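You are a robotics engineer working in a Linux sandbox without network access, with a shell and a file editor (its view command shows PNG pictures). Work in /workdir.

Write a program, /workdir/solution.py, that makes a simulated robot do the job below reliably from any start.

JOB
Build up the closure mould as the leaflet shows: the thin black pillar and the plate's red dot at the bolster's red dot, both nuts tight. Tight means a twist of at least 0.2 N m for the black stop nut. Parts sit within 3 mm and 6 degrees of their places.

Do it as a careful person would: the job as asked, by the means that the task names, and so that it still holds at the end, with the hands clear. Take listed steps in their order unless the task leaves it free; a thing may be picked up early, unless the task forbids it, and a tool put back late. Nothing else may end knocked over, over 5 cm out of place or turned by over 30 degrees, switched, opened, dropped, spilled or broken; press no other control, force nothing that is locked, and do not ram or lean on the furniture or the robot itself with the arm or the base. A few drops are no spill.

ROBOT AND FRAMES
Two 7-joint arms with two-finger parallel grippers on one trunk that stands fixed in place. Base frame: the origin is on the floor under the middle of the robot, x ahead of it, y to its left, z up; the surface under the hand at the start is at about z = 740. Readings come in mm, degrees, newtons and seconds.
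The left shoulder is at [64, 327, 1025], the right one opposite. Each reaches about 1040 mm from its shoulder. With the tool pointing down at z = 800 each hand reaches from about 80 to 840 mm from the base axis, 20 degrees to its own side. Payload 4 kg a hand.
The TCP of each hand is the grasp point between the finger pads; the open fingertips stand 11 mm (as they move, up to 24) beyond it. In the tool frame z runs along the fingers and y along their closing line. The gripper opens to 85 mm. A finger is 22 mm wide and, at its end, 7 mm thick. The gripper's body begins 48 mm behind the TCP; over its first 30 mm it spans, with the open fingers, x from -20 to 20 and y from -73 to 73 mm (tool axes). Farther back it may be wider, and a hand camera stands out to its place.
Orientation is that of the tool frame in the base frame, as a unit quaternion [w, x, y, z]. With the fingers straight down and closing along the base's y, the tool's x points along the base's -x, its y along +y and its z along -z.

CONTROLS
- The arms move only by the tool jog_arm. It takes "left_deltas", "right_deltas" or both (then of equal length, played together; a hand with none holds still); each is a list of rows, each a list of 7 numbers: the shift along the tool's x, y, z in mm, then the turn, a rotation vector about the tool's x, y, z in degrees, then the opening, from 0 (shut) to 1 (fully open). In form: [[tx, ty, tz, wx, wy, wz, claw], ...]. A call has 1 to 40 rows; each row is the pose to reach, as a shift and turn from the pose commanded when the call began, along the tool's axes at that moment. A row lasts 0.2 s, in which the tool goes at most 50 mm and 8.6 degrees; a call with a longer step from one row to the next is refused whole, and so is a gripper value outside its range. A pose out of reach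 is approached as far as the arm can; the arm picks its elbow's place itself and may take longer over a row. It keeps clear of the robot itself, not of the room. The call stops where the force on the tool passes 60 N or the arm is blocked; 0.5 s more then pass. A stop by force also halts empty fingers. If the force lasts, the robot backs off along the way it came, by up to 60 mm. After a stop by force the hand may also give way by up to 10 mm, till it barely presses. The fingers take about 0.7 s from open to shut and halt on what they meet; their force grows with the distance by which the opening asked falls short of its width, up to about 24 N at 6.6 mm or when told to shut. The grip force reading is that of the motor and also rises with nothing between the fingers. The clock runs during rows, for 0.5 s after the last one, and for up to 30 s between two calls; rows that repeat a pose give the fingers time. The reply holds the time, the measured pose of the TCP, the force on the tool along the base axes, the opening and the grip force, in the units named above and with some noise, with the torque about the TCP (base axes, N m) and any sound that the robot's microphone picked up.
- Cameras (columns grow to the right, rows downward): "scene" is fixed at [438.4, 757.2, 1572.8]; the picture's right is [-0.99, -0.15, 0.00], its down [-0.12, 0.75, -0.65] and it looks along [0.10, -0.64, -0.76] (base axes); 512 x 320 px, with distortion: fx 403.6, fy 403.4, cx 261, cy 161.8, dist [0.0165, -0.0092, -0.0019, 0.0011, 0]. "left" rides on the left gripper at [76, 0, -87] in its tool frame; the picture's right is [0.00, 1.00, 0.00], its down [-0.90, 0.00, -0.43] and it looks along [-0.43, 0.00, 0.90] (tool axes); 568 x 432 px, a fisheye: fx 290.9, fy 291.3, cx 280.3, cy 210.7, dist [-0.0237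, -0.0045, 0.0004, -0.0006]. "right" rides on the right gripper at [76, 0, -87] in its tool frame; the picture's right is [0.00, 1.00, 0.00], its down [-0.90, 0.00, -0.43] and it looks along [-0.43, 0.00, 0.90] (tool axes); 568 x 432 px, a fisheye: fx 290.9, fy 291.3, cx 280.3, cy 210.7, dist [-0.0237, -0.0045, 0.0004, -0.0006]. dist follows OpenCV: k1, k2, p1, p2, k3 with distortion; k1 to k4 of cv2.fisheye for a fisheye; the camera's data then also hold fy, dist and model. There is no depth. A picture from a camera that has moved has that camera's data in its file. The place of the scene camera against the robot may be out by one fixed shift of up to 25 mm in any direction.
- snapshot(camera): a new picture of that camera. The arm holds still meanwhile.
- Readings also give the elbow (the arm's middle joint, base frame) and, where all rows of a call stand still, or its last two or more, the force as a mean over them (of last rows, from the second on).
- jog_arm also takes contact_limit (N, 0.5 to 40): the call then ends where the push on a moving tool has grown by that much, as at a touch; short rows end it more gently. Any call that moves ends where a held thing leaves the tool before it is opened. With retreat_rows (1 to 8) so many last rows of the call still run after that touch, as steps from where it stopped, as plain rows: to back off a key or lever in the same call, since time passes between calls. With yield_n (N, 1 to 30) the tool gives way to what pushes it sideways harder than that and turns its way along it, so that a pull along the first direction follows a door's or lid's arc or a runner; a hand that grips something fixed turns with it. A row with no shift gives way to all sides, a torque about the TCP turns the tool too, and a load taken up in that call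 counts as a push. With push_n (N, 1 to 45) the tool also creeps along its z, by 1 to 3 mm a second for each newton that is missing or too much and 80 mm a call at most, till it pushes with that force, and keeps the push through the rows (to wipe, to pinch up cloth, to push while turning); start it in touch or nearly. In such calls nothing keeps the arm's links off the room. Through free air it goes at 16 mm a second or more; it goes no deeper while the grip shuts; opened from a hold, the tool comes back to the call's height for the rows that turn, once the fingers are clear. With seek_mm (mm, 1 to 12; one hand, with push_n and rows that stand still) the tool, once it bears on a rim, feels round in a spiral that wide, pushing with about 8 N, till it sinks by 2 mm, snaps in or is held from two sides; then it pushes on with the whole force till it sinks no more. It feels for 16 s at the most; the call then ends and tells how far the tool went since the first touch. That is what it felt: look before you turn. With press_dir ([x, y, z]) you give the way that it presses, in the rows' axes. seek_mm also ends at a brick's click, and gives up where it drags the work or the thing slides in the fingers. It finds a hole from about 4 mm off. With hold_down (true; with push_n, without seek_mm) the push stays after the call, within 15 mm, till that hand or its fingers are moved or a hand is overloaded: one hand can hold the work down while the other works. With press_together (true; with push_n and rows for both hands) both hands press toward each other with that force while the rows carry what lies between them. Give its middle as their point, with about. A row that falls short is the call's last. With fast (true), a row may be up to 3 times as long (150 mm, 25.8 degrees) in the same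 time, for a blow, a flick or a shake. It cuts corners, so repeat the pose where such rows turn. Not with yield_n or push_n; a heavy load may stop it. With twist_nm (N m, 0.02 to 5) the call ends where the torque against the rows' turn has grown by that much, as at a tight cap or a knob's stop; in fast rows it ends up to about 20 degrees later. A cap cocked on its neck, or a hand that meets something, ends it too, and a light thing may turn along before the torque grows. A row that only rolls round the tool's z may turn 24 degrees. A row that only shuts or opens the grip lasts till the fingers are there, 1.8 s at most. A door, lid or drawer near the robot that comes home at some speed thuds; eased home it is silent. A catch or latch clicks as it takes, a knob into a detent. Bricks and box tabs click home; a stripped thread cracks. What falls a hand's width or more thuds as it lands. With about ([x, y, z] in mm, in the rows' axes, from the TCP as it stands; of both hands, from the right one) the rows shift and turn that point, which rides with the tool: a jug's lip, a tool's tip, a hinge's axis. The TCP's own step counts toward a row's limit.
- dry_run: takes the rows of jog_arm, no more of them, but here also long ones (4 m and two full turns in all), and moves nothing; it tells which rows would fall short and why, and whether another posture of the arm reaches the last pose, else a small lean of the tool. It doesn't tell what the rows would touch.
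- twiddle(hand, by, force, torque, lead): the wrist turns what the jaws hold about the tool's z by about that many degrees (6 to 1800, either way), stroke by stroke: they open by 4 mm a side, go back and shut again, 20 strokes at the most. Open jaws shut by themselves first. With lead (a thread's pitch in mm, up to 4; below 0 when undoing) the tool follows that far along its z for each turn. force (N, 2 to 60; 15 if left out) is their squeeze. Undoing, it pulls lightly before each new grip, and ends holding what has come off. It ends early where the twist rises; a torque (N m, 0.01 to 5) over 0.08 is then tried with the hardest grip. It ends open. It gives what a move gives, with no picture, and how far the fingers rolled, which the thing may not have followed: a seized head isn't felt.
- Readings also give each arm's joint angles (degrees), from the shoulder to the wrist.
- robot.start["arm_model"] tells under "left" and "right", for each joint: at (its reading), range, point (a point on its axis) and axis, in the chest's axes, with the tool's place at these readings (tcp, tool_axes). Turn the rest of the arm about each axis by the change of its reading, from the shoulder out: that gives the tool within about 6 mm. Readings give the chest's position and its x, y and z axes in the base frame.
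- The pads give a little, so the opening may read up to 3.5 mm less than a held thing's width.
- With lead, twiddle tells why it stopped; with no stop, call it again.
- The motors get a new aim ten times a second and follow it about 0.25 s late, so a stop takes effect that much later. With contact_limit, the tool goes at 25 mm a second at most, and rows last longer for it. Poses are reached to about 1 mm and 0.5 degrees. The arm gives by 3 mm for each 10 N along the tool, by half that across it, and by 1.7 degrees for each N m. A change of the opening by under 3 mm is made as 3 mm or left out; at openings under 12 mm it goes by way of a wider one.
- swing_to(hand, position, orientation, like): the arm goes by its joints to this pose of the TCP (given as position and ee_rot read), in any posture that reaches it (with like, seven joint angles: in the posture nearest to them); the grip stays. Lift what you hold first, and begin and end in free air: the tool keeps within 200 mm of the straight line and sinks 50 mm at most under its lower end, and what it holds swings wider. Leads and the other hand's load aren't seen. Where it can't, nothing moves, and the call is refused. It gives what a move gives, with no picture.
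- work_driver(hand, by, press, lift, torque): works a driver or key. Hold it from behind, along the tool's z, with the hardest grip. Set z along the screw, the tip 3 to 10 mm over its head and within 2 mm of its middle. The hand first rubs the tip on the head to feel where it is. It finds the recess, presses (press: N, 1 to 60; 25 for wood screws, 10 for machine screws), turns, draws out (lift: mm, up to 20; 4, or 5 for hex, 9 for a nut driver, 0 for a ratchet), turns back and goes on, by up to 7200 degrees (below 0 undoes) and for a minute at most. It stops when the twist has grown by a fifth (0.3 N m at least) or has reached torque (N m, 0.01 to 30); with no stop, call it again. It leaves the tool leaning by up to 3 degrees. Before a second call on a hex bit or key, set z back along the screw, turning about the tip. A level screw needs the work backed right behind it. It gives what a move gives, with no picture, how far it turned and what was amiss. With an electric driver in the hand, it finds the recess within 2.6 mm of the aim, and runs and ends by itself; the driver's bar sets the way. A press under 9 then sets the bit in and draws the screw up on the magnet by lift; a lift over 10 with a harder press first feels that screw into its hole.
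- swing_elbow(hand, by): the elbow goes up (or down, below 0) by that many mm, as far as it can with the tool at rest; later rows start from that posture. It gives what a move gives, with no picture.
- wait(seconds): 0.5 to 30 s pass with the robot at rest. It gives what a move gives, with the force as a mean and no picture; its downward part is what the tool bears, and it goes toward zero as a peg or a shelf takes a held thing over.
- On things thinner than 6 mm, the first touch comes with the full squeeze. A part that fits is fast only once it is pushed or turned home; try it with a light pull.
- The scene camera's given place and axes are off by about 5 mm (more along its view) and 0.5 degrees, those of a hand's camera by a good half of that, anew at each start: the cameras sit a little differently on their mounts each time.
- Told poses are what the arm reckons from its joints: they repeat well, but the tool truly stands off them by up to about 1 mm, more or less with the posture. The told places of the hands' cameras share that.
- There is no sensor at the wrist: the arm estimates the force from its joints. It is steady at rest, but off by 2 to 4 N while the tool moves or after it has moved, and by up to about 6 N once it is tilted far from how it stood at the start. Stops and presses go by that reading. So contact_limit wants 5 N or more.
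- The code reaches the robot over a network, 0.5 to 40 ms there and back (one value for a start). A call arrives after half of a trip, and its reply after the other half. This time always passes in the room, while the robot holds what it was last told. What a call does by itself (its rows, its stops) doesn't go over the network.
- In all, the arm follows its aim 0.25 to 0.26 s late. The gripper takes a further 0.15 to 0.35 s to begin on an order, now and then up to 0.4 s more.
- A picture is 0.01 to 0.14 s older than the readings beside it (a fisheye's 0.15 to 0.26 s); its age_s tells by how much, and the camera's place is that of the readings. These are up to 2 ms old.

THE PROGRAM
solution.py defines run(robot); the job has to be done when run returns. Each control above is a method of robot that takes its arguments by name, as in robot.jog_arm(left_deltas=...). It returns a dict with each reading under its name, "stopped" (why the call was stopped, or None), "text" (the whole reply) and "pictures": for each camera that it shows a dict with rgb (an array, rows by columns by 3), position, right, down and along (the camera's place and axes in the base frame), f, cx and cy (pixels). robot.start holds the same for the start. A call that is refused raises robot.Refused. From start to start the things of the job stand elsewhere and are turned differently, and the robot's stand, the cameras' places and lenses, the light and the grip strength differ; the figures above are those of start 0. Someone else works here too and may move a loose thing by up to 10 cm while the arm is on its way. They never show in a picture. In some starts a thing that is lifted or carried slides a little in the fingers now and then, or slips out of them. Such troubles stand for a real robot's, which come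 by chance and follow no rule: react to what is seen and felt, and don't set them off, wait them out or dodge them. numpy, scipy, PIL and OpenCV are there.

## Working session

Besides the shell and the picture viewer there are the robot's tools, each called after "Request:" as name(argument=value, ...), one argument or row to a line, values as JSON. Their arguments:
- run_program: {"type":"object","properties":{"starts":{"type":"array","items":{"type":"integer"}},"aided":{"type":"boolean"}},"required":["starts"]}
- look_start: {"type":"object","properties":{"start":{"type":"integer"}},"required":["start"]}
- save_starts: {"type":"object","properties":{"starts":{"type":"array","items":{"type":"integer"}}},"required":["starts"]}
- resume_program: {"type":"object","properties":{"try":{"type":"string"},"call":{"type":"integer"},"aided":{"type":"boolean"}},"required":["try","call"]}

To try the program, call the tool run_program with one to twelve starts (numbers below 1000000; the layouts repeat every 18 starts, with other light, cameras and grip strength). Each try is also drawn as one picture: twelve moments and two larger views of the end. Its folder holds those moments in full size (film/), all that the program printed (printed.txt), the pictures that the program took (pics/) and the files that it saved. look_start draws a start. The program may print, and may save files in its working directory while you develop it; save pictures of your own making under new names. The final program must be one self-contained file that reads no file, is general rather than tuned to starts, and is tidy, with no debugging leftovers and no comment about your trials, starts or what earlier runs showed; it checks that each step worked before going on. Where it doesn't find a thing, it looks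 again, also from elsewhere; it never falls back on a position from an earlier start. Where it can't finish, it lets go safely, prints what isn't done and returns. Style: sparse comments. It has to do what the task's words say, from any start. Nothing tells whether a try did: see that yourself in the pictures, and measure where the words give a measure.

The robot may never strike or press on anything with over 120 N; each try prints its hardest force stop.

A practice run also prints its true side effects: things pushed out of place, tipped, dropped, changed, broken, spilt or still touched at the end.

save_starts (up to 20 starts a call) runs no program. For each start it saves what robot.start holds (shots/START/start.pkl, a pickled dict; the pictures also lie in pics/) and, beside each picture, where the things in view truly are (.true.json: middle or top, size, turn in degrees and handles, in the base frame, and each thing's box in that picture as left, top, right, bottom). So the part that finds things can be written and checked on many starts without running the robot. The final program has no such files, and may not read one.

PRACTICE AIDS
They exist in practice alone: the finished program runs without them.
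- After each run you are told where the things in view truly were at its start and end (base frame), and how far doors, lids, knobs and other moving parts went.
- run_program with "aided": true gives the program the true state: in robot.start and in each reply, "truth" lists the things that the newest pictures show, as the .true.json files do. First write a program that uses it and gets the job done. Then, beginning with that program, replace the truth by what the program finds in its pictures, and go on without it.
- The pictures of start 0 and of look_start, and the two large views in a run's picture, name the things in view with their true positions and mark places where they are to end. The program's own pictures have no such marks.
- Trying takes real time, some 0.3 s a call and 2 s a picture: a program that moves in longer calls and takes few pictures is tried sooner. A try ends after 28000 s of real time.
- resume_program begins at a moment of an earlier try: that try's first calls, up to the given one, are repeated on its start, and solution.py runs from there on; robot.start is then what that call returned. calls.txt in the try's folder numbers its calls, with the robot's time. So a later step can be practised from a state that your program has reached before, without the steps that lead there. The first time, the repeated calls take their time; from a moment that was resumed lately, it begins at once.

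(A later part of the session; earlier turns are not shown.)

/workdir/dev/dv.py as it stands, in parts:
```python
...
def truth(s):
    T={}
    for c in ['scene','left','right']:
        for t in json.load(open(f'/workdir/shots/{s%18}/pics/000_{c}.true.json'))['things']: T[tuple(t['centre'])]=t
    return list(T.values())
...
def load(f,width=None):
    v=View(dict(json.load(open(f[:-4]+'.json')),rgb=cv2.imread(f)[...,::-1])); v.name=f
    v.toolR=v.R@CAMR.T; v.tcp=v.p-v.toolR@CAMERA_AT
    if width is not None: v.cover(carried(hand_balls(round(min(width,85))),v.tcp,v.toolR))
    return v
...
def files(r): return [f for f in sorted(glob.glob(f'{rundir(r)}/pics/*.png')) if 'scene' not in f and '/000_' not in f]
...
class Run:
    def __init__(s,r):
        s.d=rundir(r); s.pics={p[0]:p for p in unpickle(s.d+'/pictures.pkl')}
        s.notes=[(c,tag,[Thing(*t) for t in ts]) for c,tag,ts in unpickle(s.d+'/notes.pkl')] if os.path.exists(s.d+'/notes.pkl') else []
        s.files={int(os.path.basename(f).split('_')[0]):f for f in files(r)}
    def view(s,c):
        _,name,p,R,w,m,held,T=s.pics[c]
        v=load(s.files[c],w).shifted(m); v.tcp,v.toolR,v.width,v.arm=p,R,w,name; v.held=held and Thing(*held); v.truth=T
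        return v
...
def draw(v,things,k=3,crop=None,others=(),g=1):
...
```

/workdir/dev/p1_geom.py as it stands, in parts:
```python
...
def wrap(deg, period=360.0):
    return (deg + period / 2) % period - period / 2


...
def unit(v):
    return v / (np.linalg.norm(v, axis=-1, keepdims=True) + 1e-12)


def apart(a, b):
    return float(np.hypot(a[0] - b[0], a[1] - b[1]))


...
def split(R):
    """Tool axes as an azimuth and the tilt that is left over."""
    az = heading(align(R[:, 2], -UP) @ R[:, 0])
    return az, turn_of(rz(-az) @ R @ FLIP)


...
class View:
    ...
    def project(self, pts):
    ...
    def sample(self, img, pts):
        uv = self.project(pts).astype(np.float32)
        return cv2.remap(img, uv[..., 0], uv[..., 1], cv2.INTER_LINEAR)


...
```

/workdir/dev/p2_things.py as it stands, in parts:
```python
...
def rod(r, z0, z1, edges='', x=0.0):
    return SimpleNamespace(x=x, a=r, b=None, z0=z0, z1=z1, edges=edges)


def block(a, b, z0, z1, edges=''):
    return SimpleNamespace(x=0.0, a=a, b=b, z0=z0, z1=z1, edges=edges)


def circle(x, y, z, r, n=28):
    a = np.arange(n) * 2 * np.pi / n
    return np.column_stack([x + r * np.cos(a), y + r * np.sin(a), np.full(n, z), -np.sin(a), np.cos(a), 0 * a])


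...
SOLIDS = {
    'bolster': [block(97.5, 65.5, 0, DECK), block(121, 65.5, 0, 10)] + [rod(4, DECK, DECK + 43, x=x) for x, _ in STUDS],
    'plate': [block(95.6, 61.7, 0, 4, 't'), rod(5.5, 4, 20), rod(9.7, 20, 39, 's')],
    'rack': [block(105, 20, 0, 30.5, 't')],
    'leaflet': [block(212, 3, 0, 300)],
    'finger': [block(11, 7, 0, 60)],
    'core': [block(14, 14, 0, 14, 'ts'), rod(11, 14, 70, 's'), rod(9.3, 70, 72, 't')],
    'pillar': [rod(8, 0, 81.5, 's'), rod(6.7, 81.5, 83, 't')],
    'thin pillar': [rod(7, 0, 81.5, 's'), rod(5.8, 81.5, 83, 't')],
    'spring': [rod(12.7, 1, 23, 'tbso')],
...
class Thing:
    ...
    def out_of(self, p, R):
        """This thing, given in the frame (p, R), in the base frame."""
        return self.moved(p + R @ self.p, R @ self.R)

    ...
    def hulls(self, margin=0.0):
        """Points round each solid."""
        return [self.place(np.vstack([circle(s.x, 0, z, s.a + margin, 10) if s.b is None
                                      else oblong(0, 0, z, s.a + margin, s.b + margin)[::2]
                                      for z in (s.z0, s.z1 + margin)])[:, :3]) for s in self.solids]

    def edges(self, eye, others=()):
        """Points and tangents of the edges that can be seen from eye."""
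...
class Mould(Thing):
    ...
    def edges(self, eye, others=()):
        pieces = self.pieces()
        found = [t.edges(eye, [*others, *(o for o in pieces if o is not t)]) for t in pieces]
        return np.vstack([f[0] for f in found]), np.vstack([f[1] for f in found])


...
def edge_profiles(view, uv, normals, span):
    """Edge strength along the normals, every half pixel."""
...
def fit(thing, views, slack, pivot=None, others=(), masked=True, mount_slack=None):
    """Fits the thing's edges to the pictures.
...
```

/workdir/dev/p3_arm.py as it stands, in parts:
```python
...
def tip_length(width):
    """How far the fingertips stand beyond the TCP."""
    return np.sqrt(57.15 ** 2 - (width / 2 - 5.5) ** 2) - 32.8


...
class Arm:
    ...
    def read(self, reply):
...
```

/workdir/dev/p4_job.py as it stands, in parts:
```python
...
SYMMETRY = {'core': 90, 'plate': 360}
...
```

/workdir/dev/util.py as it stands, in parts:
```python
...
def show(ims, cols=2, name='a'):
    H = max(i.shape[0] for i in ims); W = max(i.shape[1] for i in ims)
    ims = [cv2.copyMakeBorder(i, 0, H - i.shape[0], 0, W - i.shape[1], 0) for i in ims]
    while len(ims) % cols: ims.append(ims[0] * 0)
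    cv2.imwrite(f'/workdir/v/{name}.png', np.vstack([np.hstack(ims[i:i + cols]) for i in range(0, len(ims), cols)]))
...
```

```bash
cd /workdir/runs/007_start5; wc log.txt; grep -v ' mv \|route' log.txt | cut -c1-260; grep -n '' log.txt | sed -n '/MOVE/,$p' | head -32 | cut -c1-220; tail -12 log.txt | cut -c1-260
```

```text
  208  4997 23298 log.txt
[23 58s]   rack [0.49 0.01 0.   0.  ]
[23 58s]   found spring 0.81/0.51(659,-153) 0.82/0.49(376,-154) 0.82/0.40(680,-90) 0.76/0.46(506,-194)
[23 58s]   found ring 0.79/0.60(428,22) 0.80/0.44(591,-218) 0.73/0.55(442,-156) 0.68/0.51(430,-245)
[23 58s]   found core 0.80/0.74(404,113) 0.71/0.71(693,31) 0.67/0.63(631,370) 0.62/0.38(561,198) 0.52/0.28(867,269) 0.62/0.00(928,398) 0.50/0.00(813,259)
[23 58s]   found nut 0.71/0.50(437,353) 0.68/0.43(489,239) 0.63/0.35(474,-53) 0.69/0.24(470,-28) 0.64/0.17(471,-1)
[29 88s] calibrated right [ 2.19  2.38  1.19 -0.17  0.36  0.04] [540.41  20.31 739.99] -89.84 0.76
[36 107s] calibrated left [-1.66  2.82  0.23 -0.25 -0.22  0.03] [539.29  21.4  739.96] -89.88 0.75
[36 107s] MOVE core left [561.41 197.51 776.06] to [512.22  54.35 777.96] cost 0.0 final True pick -13.93 [0. 0. 0.] put -44.88 [ 0.  0. -0.]
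[38 113s]   seen core [-5.17  1.02 -0.04] 0.64 true err [-0.8  0.5  0. ]
[44 124s]   in hand core [ 1.16  0.28 -0.1 ] [-0.16 -0.41  1.11] 0.47 true err [-2.4  1.8  0. ]
[44 124s]   mould [-0.27  0.05  0.01] 0.02 0.79
[50 130s]   short by 11.05
[51 148s]   seek : [-0.21, 0.09, -0.12]
right_width: 85.1
right_finger_force: 0.0
right_joint angles: [-31.6, 17.0, 33.3, 82.0, -9.1, 83.9, 9.3]
right_elbow: [164.1, -401.0, 1426.0]
left joints allow a turn about the tool's z of: [210.0, -230.0]
the left tool went since the first touch: [-2.7, 1.4, 0.4]
chest position: [0.0, 0.0, 1024.7]
chest axes: [[1.0, 0.0, -0.0001], [0.0, 1.0, 0.0001], [0.0001, -0.0001, 1.0]]
[52 149s]   short by -1.87
[55 152s]   placed core [ 0.48  0.08 -1.9 ] [-0.07 -0.14  0.  ] 0.59 true err [-1.1  1.4  2. ]
[55 152s] MOVE core left [631.22 370.25 776.21] to [566.22  54.46 777.96] cost 0.01 final True pick -8.16 [0. 0. 0.] put -14.88 [ 0.  0. -0.]
[57 156s]   seen core [-4.51  2.88 -0.09] 0.63 true err [-1.3  1.1  0.1]
[63 168s]   in hand core [ 0.82  0.13 -0.65] [ 0.13 -0.17  0.1 ] 0.63 true err [-1.9  1.  -0.8]
[63 168s]   mould [0.32 0.41 0.01] 0.01 0.6
[67 173s]   short by -2.31
[70 176s]   placed core [ 0.12 -0.08 -2.32] [ 0.59 -0.62  0.  ] 0.65 true err [-0.5  1.9  2. ]
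[70 176s] MOVE core right [404.24 113.31 776.08] to [566.35 -11.54 777.96] cost 0.02 final True pick 72.88 [ 0.  0. -0.] put 15.12 [ 0.  0. -0.]
[73 188s]   seen core [-2.92 -5.46 -0.08] 0.71 true err [ 0.3 -0.2 -0. ]
[79 199s]   in hand core [ 0.94 -0.58 -0.44] [-0.11  0.01  0.1 ] 0.72 true err [-0.6 -0.4 -0.4]
[79 199s]   mould [ 0.77 -0.83  0.25] 0.03 0.53
[84 205s]   short by 11.44
[85 208s]   seek .7]
right_elbow: [332.1, -167.9, 1302.0]
right joints allow a turn about the tool's z of: [190.0, -220.0]
the right tool went since the first touch: [-1.4, -0.6, -14.2]
chest position: [0.0, 0.1, 1024.7]
chest axes: [[1.0, 0.0, -0.0001], [0.0, 1.0, 0.0], [0.0001, 0.0, 1.0]]
stopped in row 3 (right hand): it sank and bears again, or is held from two sides; the commanded pose is now the measured one
[86 209s]   short by -2.87
[89 213s]   placed core [ 0.14 -0.45 -2.48] [-0.05 -0.54  0.  ] 0.56 true err [0.1 0.6 2.2]
[89 213s] MOVE core left [692.86  30.86 776.3 ] to [512.35 -11.65 777.96] cost 0.69 final True pick -28.86 [ -0. -12.  -0.] put -14.88 [  0. -12.  -0.]
[92 224s]   seen core [-5.23  2.14  0.02] 0.64 true err [-1.4  2.   0.3]
[98 236s]   in hand core [-0.03 -0.47 -1.29] [ 0.14 -0.05 -0.33] 0.51 true err [-1.5  1.1 -1.8]
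[98 236s]   mould [ 0.11  0.26 -0.45] 0.06 0.64
[104 243s]   short by -2.87
[107 246s]   placed core [-0.07  1.04  1.41] [1.02 0.5  0.36] 0.76 true err [-0.5  1.6  1.5]
[107 246s] MOVE pillar left [674.61 289.55 787.73] to [585.13  97.5  761.96] cost 0.0 final True pick 0.0 [0. 0. 0.] put -29.88 [0. 0. 0.]
[109 250s]   seen pillar [-3.98  1.75 -0.01] 0.68 true err [-1.4  0.3  0.7]
[115 262s]   in hand pillar [ 0.21  0.03 -0.45] [ 0.04  0.41 -0.  ] 0.67 true err [-1.2  1.6 -0. ]
[115 262s]   mould [-0.03 -0.38 -0.35] 0.03 0.56
[121 270s]   short by 5.17
[124 273s]   placed pillar [-0.28  0.52  2.45] [-0.15 -0.75  0.  ] 0.49 true err [-0.9  1.1 -4.9]
[124 273s] MOVE pillar left [673.41 237.56 787.73] to [585.44 -54.5  761.96] cost 0.15 final True pick -15.0 [0. 0. 0.] put -29.88 [ 0.  0. -0.]
[126 276s]   seen pillar [-3.98  1.85 -0.01] 0.61 true err [-0.6  0.4  0.7]
[133 289s]   in hand pillar [ 0.   -0.34 -1.1 ] [-0.1   0.35 -0.  ] 0.62 true err [-1.8  1.8 -1.2]
[133 289s]   mould [-0.12  0.18  0.05] 0.08 0.48
[139 297s]   short by 4.11
[142 300s]   placed pillar [-0.94 -0.74  2.31] [-0.55 -0.51  0.  ] 0.63 true err [-0.6  1.7 -4.5]
[142 300s] MOVE pillar left [670.99 133.59 787.73] to [493.44 -54.69 761.96] cost 0.01 final True pick -15.0 [0. 0. 0.] put -29.88 [ 0.  0. -0.]
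[144 303s]   seen pillar [-4.52  1.89  0.01] 0.65 true err [-1.5  0.5  0.7]
[148 311s] ASTRAY a part slipped out of the fingers
44:[36 107s] MOVE core left [561.41 197.51 776.06] to [512.22  54.35 777.96] cost 0.0 final True pick -13.93 [0. 0. 0.] put -44.88 [ 0.  0. -0.]
45:[36 107s]   route [ 0.   0.   0.  49.7]
46:[37 113s]     mv l 20  to [561.4 197.5 887.1] err [-0.2 -0.1 -0.5] [-0.1  0.1 -0.1] F [-0.6 -1.8  1. ] w 52.4 q [14 37  0 85  0 58 -1] 
47:[38 113s]   seen core [-5.17  1.02 -0.04] 0.64 true err [-0.8  0.5  0. ]
48:[39 114s]     mv l 5  to [556.2 198.5 862.1] err [-0.3  0.5 -0.1] [-0.2  0.  -0.1] F [-0.3 -0.8  0.1] w 34.5 q [ 16  38   2  88  -2  54 -10] 
49:[40 117s]     mv l 12 {'contact_limit': 9} to [556.2 198.5 808.1] err [ 0.7 -0.   0.2] [ 0.2 -0.   0.3] F [-0.1 -0.3  1.7] w 34.5 q [ 16  43   2  91  -2  47 -11] 
50:[41 119s]     mv l 2  to [556.9 198.5 808.3] err [ 0.1 -0.2  0.2] [0. 0. 0.] F [-0.1 -0.9  1.8] w 22.1 q [ 16  43   2  91  -2  47 -11] 
51:[42 120s]     mv l 6  to [557.  198.3 858.5] err [-0.4  0.4  0.4] [ 0.2 -0.   0.3] F [-0.6 -0.2 -4.7] w 22.1 q [ 16  38   3  88  -2  54 -11] 
52:[42 120s]   route [80.    0.    0.   34.46]
53:[43 124s]     mv l 13  to [512.6  53.6 884.4] err [-0.7 -0.   0.2] [-0.3 -0.1 -0.3] F [-1.  -0.7 -2.7] w 22.1 q [26 38 -8 83  6 59  9] 
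54:[44 124s]   in hand core [ 1.16  0.28 -0.1 ] [-0.16 -0.41  1.11] 0.47 true err [-2.4  1.8  0. ]
55:[44 124s]   mould [-0.27  0.05  0.01] 0.02 0.79
56:[45 125s]     mv l 3  to [513.2  53.2 865.6] err [ 0.4 -0.1 -0.1] [0.1 0.  0.3] F [-1.  -1.  -2.5] w 22.1 q [26 40 -8 84  6 56  9] 
57:[46 126s]     mv l 2  to [513.2  53.2 865.6] err [ 0.4 -0.1  0.1] [ 0.1  0.  -0.2] F [-0.6 -0.9 -2.5] w 22.1 q [26 40 -9 84  7 56  9] 
58:[47 127s]     mv l 2  to [513.2  53.2 865.6] err [-0.7  0.2  0.4] [ 0.1  0.  -0.2] F [-0.2 -1.  -2.7] w 22.1 q [26 40 -9 84  7 56  9] 
59:[48 128s]     mv l 2  to [513.2  53.2 865.6] err [ 0.4  0.1 -0.7] [-0.3  0.2 -0.2] F [-0.8 -1.7 -3. ] w 22.1 q [26 40 -9 84  6 56 10] 
60:[49 128s]     mv l 2  to [513.2  53.2 865.6] err [-0.3 -0.1  0.2] [ 0.  -0.4  0.3] F [ 0.  -0.8 -3.5] w 22.1 q [26 40 -8 84  7 56  9] 
61:[50 130s]     mv l 11 {'contact_limit': 12} to [513.2  53.2 836.6] err [-0.9  0.6 21. ] [0.1 0.  0.1] F [ 0.5 -1.7 -2.7] w 22.1 q [26 40 -8 85  7 55  9] stopped in row 6 (left hand): the force on the tool changed by a
62:[50 130s]   short by 11.05
63:[51 148s]     mv l 3 {'push_n': 12, 'seek_mm': 4} to [512.3  53.8 857.6] err [ -2.5   0.6 -12.9] [-0.7 -1.3  0.1] F [ 9.3 -5.   2.6] w 22.1 q [26 40 -8 88  7 50  8] 
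64:[51 148s]   seek : [-0.21, 0.09, -0.12]
65:right_width: 85.1
66:right_finger_force: 0.0
67:right_joint angles: [-31.6, 17.0, 33.3, 82.0, -9.1, 83.9, 9.3]
68:right_elbow: [164.1, -401.0, 1426.0]
69:left joints allow a turn about the tool's z of: [210.0, -230.0]
70:the left tool went since the first touch: [-2.7, 1.4, 0.4]
71:chest position: [0.0, 0.0, 1024.7]
72:chest axes: [[1.0, 0.0, -0.0001], [0.0, 1.0, 0.0001], [0.0001, -0.0001, 1.0]]
73:[52 149s]     mv l 4 {'contact_limit': 12} to [509.8  54.4 836.6] err [0.  0.2 8.1] [ 0.1 -0.   0. ] F [ 1.3 -1.8 -4. ] w 22.1 q [26 40 -8 88  7 50  8] stopped in row 4 (left hand): the force on the tool changed by as
74:[52 149s]   short by -1.87
75:[53 150s]     mv l 2  to [509.8  54.6 844.7] err [ 0.  -0.1  0.1] [0. 0. 0.] F [ 0.7 -1.9 -1.8] w 29.9 q [26 40 -8 88  7 50  8] 
[140 298s]     mv l 2  to [585.7 -55.3 849.6] err [ 0.9 -0.1 -0.1] [-0.1  0.  -0.6] F [-0.2 -1.6  0.5] w 23.9 q [34 57 -5 50  4 73 -8] 
[141 300s]     mv l 8  to [586.6 -55.4 924.5] err [-0.3  0.5 -0.1] [ 0. -0.  0.] F [-0.6 -0.4 -2.4] w 23.9 q [34 54 -5 43  4 83 -8] 
[142 300s]   placed pillar [-0.94 -0.74  2.31] [-0.55 -0.51  0.  ] 0.63 true err [-0.6  1.7 -4.5]
[142 300s] MOVE pillar left [670.99 133.59 787.73] to [493.44 -54.69 761.96] cost 0.01 final True pick -15.0 [0. 0. 0.] put -29.88 [ 0.  0. -0.]
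[142 300s]   route [ 0.    0.    0.22 72.22]
[143 303s]     mv l 10  to [671.  133.6 904.2] err [-1.4  0.4 -0.6] [-0.4 -0.1  0.4] F [-1.1 -1.3 -0.9] w 46.0 q [17 52 -2 50  1 77 -4] 
[144 303s]   seen pillar [-4.52  1.89  0.01] 0.65 true err [-1.5  0.5  0.7]
[145 305s]     mv l 5  to [666.5 135.5 879.2] err [-0.2  0.2  0.2] [ 0.1 -0.1 -0.1] F [ 1.3 -1.5 -0.2] w 28.1 q [17 53 -2 54  2 73 -4] 
[146 308s]     mv l 12 {'contact_limit': 9} to [666.5 135.5 828.5] err [ 0.3 -0.1  0.3] [ 0.1 -0.2 -0.1] F [-0.3  0.3  0.8] w 28.1 q [17 56 -2 58  2 67 -4] 
[147 309s]     mv l 2  to [666.8 135.4 828.8] err [ 0.  -0.2  0. ] [0. 0. 0.] F [-0.5 -0.3  0.8] w 15.6 q [17 56 -2 58  2 67 -4] 
[148 311s]     mv l 6  to [666.8 135.2 878.8] err [  0.3   0.6 -14.8] [ 0.2 -0.  -0.1] F [ 0.  -0.4 -3. ] w 0.0 q [17 54 -2 55  2 71 -4] stopped in row 5 (left hand): the held thing left the tool; the commanded pose is now the measured one
[148 311s] ASTRAY a part slipped out of the fingers
```

View /workdir/runs/007_start5/film.png

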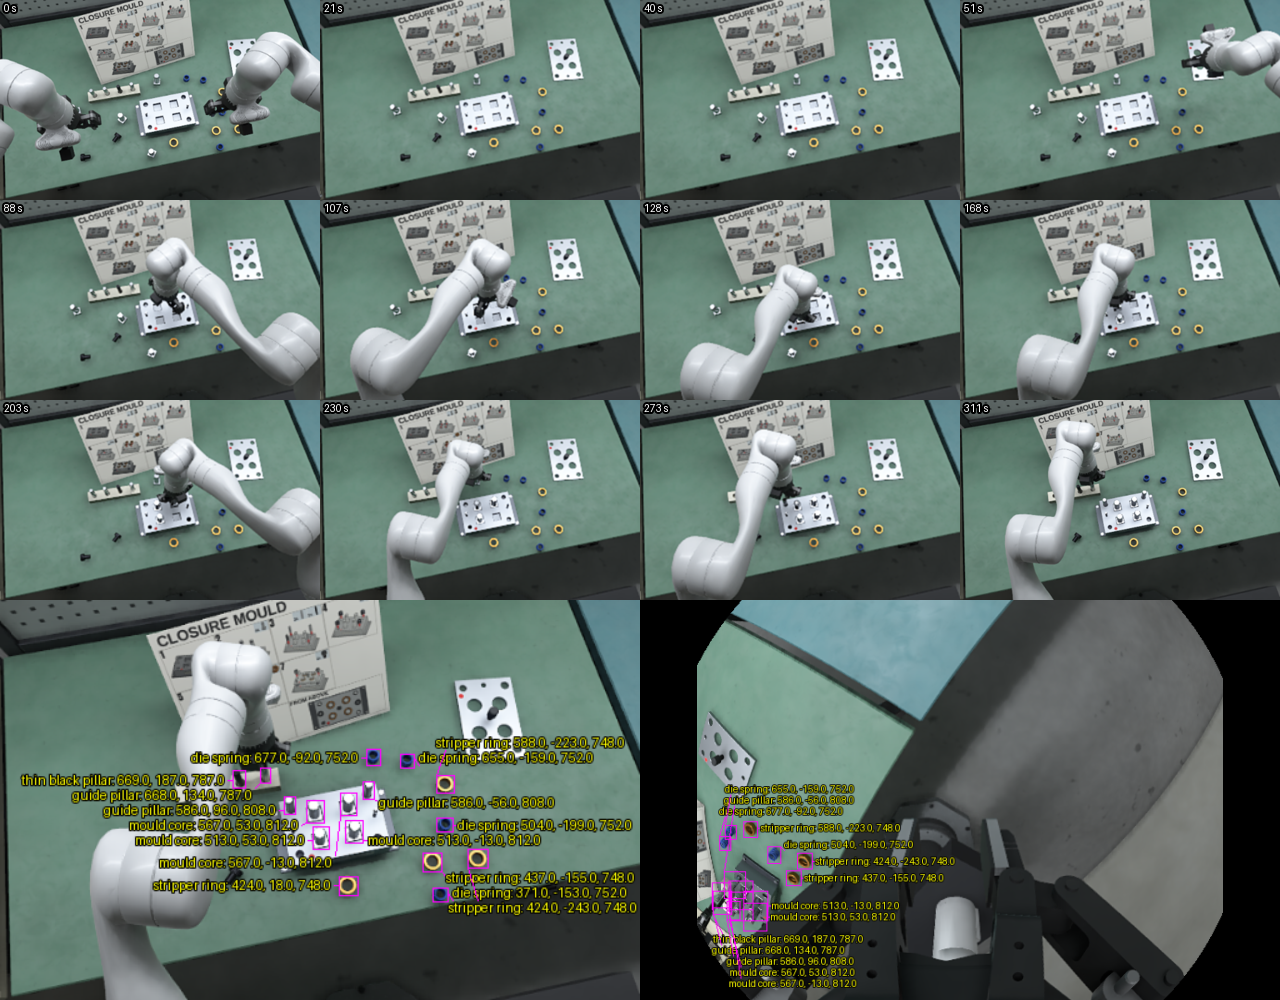

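```bash
cd /workdir/dev; cat > t8.py <<'E'
from dv import *
r=Run('007'); ims=[]
print(r.view(38).truth if 0 else type(r.view(38).truth))
for c,tag,ts in r.notes:
    if tag in('seen','hand','placed') and ts[0].kind=='core':
        v=r.view(c); t=ts[-1]
        T=v.truth['things'] if isinstance(v.truth,dict) else v.truth
        k=min(T,key=lambda x:np.linalg.norm(np.array(x['centre'])-t.middle))
        print(c,tag,round(wrap(t.yaw-k['yaw'],90),1),round(wrap(ts[0].yaw-k['yaw'],90),1),k['tilt'])
for c,tag,ts in r.notes:
    if c in (38,44,55,73,79,109,115) and tag!='mould':
        ims.append(cv2.resize(draw(r.view(c),ts[::-1],4,62 if tag=='seen' else 85,g=.8),(500,500)))
show(ims[:6],3)
E
python t8.py
```

```text
Traceback (most recent call last):
  File "/workdir/dev/t8.py", line 3, in <module>
    print(r.view(38).truth if 0 else type(r.view(38).truth))
                                          ~~~~~~^^^^
  File "/workdir/dev/dv.py", line 35, in view
    v=load(s.files[c],w).shifted(m); v.tcp,v.toolR,v.width,v.arm=p,R,w,name; v.held=held and Thing(*held); v.truth=T
           ~~~~~~~^^^
KeyError: 38
```

View /workdir/v/a.png

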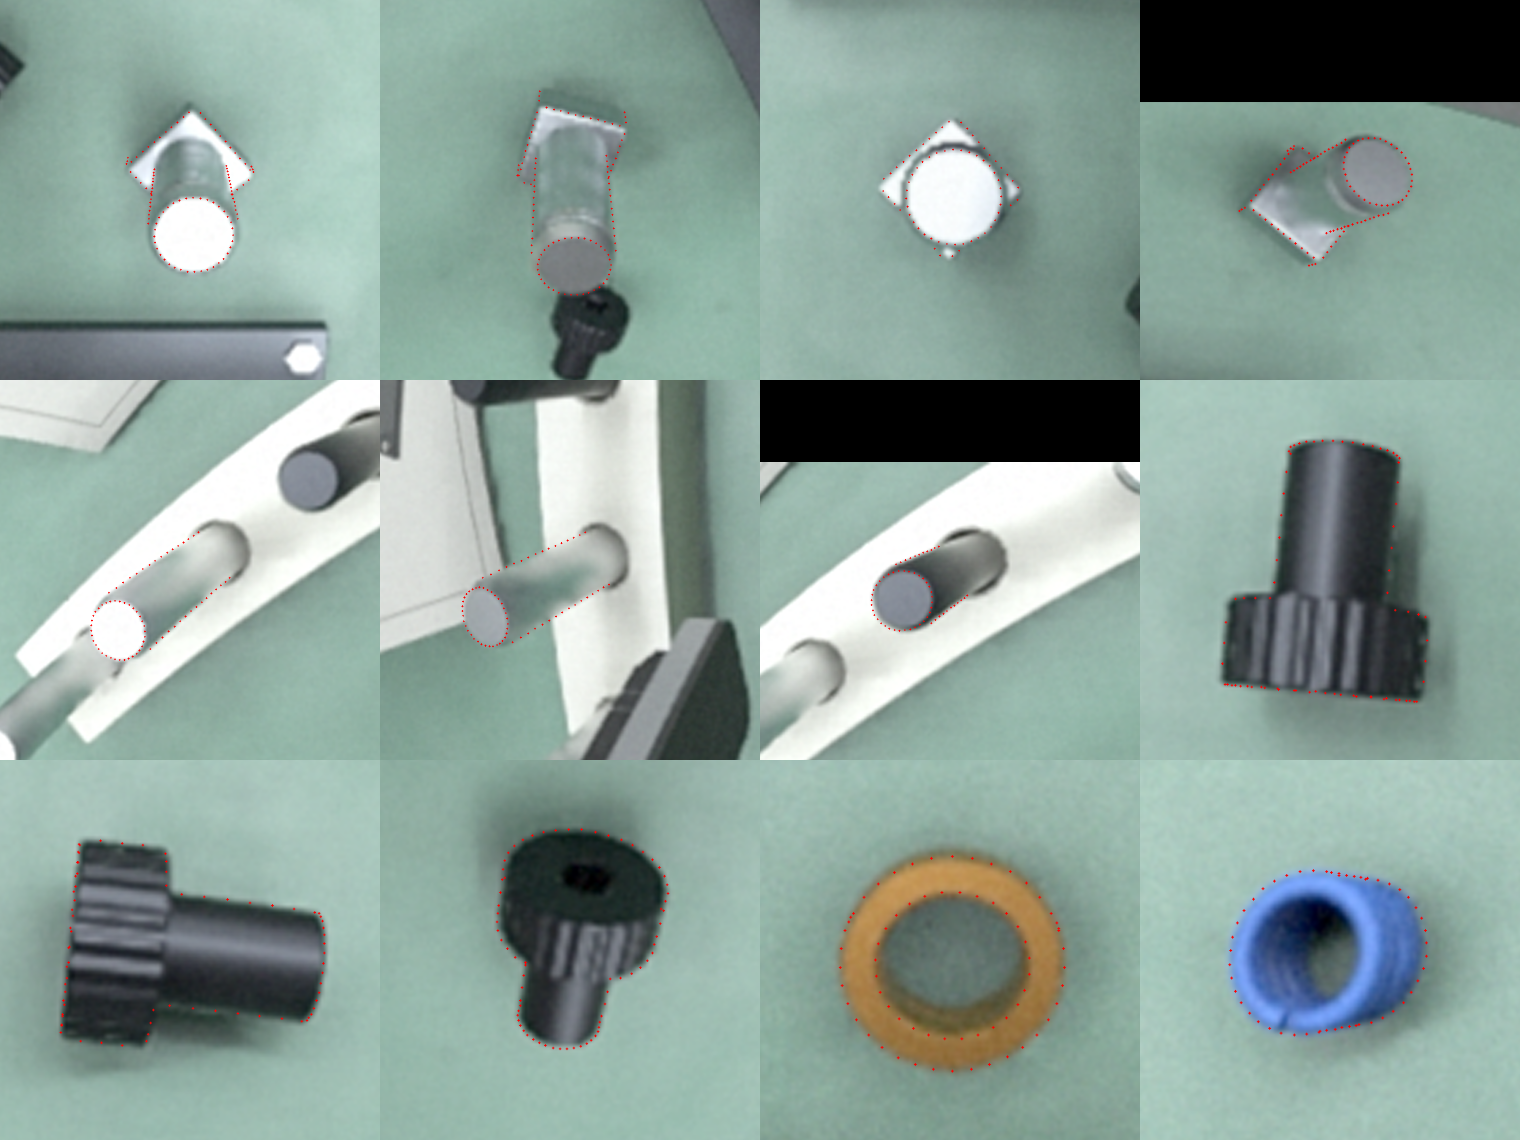

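```bash
cd /workdir/dev; python - <<'E'
s=open('dv.py').read()
s=s.replace("s.files={int(os.path.basename(f).split('_')[0]):f for f in files(r)}","s.files=dict(zip(s.pics,sorted(files(r),key=lambda f:int(os.path.basename(f).split('_')[0]))[-len(s.pics):])); assert len(s.files)==len(s.pics)")
open('dv.py','w').write(s)
E
ls ../runs/007_start5/pics/*.png | wc -l; python t8.py
```

```text
38
<class 'list'>
38 seen -1.7 -1.7 0
44 hand -0.1 -1.2 0
55 placed -0.9 -0.9 0
57 seen -1.1 -1.1 0
63 hand -0.8 -0.9 0
70 placed 0.1 0.1 0
73 seen -1.3 -1.3 0
79 hand -0.6 -0.7 0
89 placed 0.1 0.1 0
92 seen -0.3 -0.3 0
98 hand -0.1 0.2 0
107 placed 0.5 0.2 0
```

View /workdir/v/a.png

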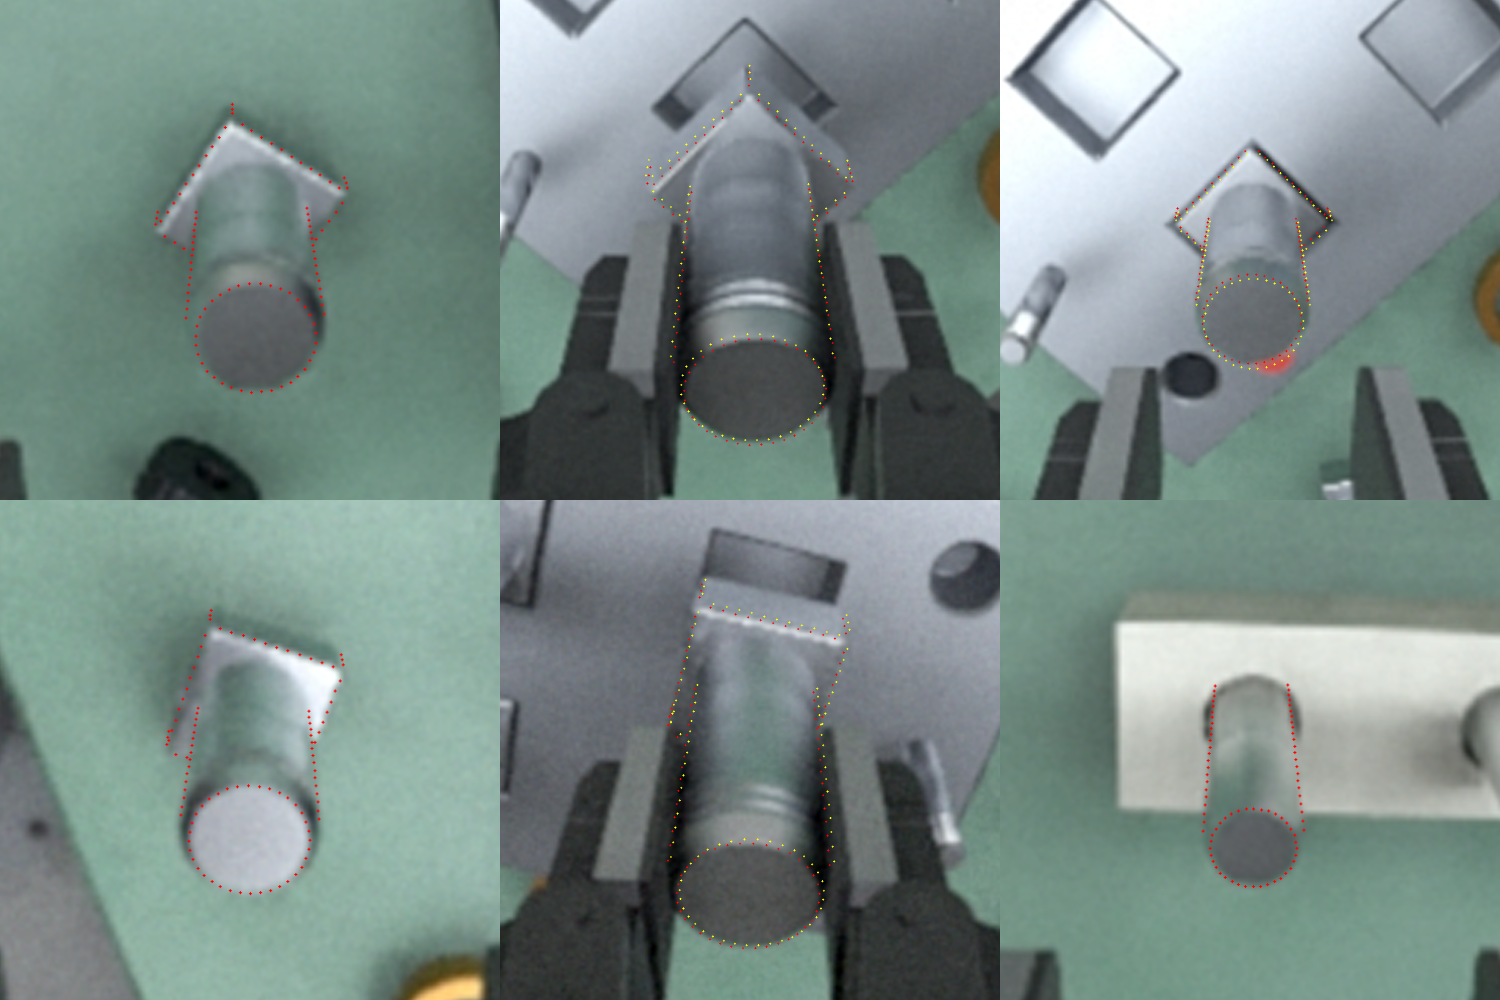

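```bash
cd /workdir/dev; cat > tune.py <<'E'
from dv import *
import itertools
def fingers_of(v):
    half=v.width/2+7.5; tip=tip_length(v.width)
    return [Thing('finger',[0,y,tip-60]).out_of(v.tcp,v.toolR) for y in (-half,half)]
def strength(t,v,others,masked):
    pts,tan=t.edges(v.p,others); keep=v.sample(v.open if masked else v.lens,pts[None])[0]>.5; pts,tan=pts[keep],tan[keep]
    uv=v.project(pts); n=unit(v.project(pts+.1*tan)-uv)[:,::-1]*[1,-1]
    e=edge_profiles(v,uv,n,2)[:,4]; return (e/(e+8)).mean()
def trial(cases,kind):
    out=[]
    for tag,v,t,others in cases:
        t=Thing(kind,t.p,t.R); spin=2*(kind in SYMMETRY or not t.upright)
        if tag=='hand': f=fit(t,[v],[1,1,.7,.4,.4,spin],others=others,masked=False)[0]
        else: f=fit(t,[v],[1.5,1.5,.3,0,0,spin],others=others)[0]
        out.append((strength(f,v,others,tag!='hand'),f.share,*((f.middle-t.middle)@v.toolR),wrap(f.yaw-t.yaw)))
    return np.array(out)
def gather(runs,kind,tags=('seen','hand')):
    cases=[]
    for name in runs:
        r=Run(name); rack=[t for c,tag,ts in r.notes if tag=='stock' for t in ts if t.kind=='rack'][:1]
        for c,tag,ts in r.notes:
            if tag in tags and ts[0].kind==kind:
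                v=r.view(c); cases.append((tag,v,ts[0],fingers_of(v) if tag=='hand' else rack))
    return cases
def climb(cases,kind,setup,x,steps,rounds=2):
    def val(x): setup(*x); return trial(cases,kind)[:,0].mean()
    best=val(x); print('start',x,round(best,4))
    for _ in range(rounds):
        for i,s in enumerate(steps):
            for d in (s,-s):
                while True:
                    y=list(x); y[i]=round(y[i]+d,2); b=val(y)
                    if b<=best: break
                    x,best=y,b
        print(x,round(best,4))
    setup(*x); return x
E
cat > t9.py <<'E'
from tune import *
cases=gather(['007'],'core')
def setup(a,zf,r,zs,rt): SOLIDS['core']=[block(a,a,0,zf,'ts'),rod(r,zf,zs,'s'),rod(rt,zs,72,'t')]
x=climb(cases,'core',setup,[14,16,11,66,9.1],[.25,.5,.2,2,.15]); print(trial(cases,'core'))
show([cv2.resize(draw(v,[fit(Thing('core',t.p,t.R),[v],[1,1,.5,.3,.3,2],others=o,masked=tag!='hand')[0]],6,50 if tag=='seen' else 80,o,g=.8),(500,500)) for tag,v,t,o in cases[:6]],3)
cases=gather(['007'],'pillar')
def setup(r,zs,rt): SOLIDS['pillar']=[rod(r,0,zs,'s'),rod(rt,zs,83,'t')]
x=climb(cases,'pillar',setup,[8,81.5,6.7],[.15,1,.15]); print(trial(cases,'pillar'))
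E
python t9.py
```

```text
start [14, 16, 11, 66, 9.1] 0.5467
[13.75, 15.5, 11.2, 36, 8.95] 0.5872
[13.75, 15.5, 11.2, 34, 8.95] 0.5882
[[ 0.58  0.71  0.24 -0.05 -0.07  1.27]
 [ 0.58  0.67 -0.65  0.22  0.01  2.45]
 [ 0.58  0.66  0.26  0.13 -0.01  0.  ]
 [ 0.57  0.65  0.36  0.06 -0.28 -0.15]
 [ 0.67  0.66  0.27  0.02 -0.03 -0.27]
 [ 0.55  0.7   0.16 -0.55 -0.67 -0.29]
 [ 0.58  0.68  0.53  0.17  0.13  0.06]
 [ 0.59  0.74  0.77 -0.93  0.08  0.43]]
start [8, 81.5, 6.7] 0.5295
[7.85, 82.5, 6.4] 0.5485
[8.0, 82.5, 6.4] 0.5496
[[ 0.58  0.77 -0.1   0.06 -0.01  0.  ]
 [ 0.55  0.71 -0.29  0.07  0.03 -0.  ]
 [ 0.58  0.64 -0.19 -0.08  0.    0.  ]
 [ 0.48  0.7   0.35 -0.33  0.26  0.  ]
 [ 0.56  0.69  0.17 -0.03 -0.    0.  ]]
```

View /workdir/v/a.png

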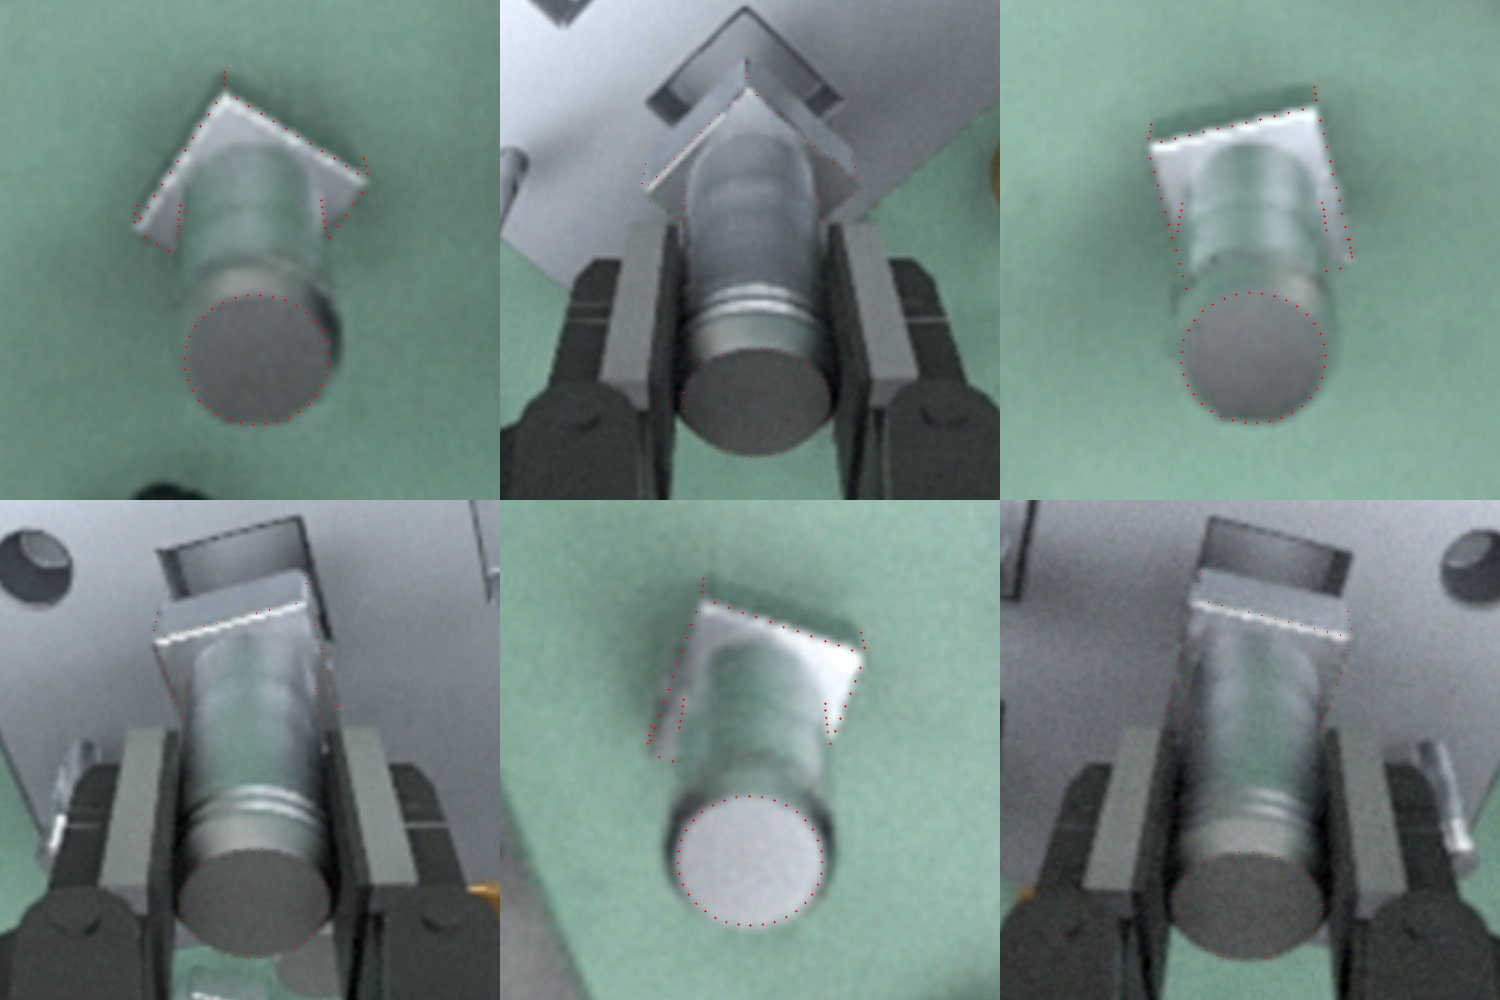

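```bash
cd /workdir/dev; python - <<'E'
s=open('p2_things.py').read()
s=s.replace("[block(14, 14, 0, 14, 'ts'), rod(11, 14, 70, 's'), rod(9.3, 70, 72, 't')]","[block(13.75, 13.75, 0, 15.5, 'ts'), rod(11, 15.5, 68, 's'), rod(8.95, 68, 72, 't')]")
s=s.replace("rod(6.7, 81.5, 83, 't')","rod(6.4, 81.5, 83, 't')").replace("rod(5.8, 81.5, 83, 't')","rod(5.5, 81.5, 83, 't')")
open('p2_things.py','w').write(s)
E
cat > t10.py <<'E'
from dv import *
ims=[]
for s,xy in ((11,(799,211)),(16,(851,102))):
    W=pickle.load(open(f'world{s}.pkl','rb')); W.pop(); T=[Thing(*w) for w in W]
    print([(t.kind,t.p.round(),round(t.yaw)) for t in T if t.kind in('leaflet','rack','core','bolster')])
    print([t['centre'] for t in truth(s) if 'core' in t['name']])
    vs=[load(f,85) for f in files(f'006_start{s}')]
    v=min(vs,key=lambda v:apart(v.p,xy))
    im=draw(v,[t for t in T if t.kind=='core'],1.5)
    L=[t for t in T if t.kind=='leaflet'][0]
    for q in v.project(L.hulls()[0]): cv2.circle(im,tuple((q*1.5).astype(int)),2,(255,0,0),-1)
    ims.append(im[:450])
show(ims,2)
E
python t10.py
```

```text
[('leaflet', array([736.,  12., 740.]), -87), ('rack', array([614., 188., 740.]), 93), ('bolster', array([540., -76., 740.]), -88), ('core', array([538., 315., 740.]), 65), ('core', array([755., 265., 740.]), 21), ('core', array([453., 415., 740.]), -5), ('core', array([799., 211., 740.]), 3)]
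[[453.0, 415.0, 776.0], [753.0, 266.0, 776.0], [535.0, 315.0, 776.0], [424.0, -137.0, 776.0]]
[('leaflet', array([ 780., -122.,  740.]), -91), ('rack', array([663., 198., 740.]), 73), ('bolster', array([592., -79., 740.]), -89), ('core', array([584., 372., 740.]), 26), ('core', array([559., 219., 740.]), 45), ('core', array([ 439., -110.,  740.]), 39), ('core', array([851., 102., 740.]), 16)]
[[556.0, 214.0, 776.0], [844.0, 125.0, 776.0], [435.0, -108.0, 776.0], [581.0, 369.0, 776.0]]
```

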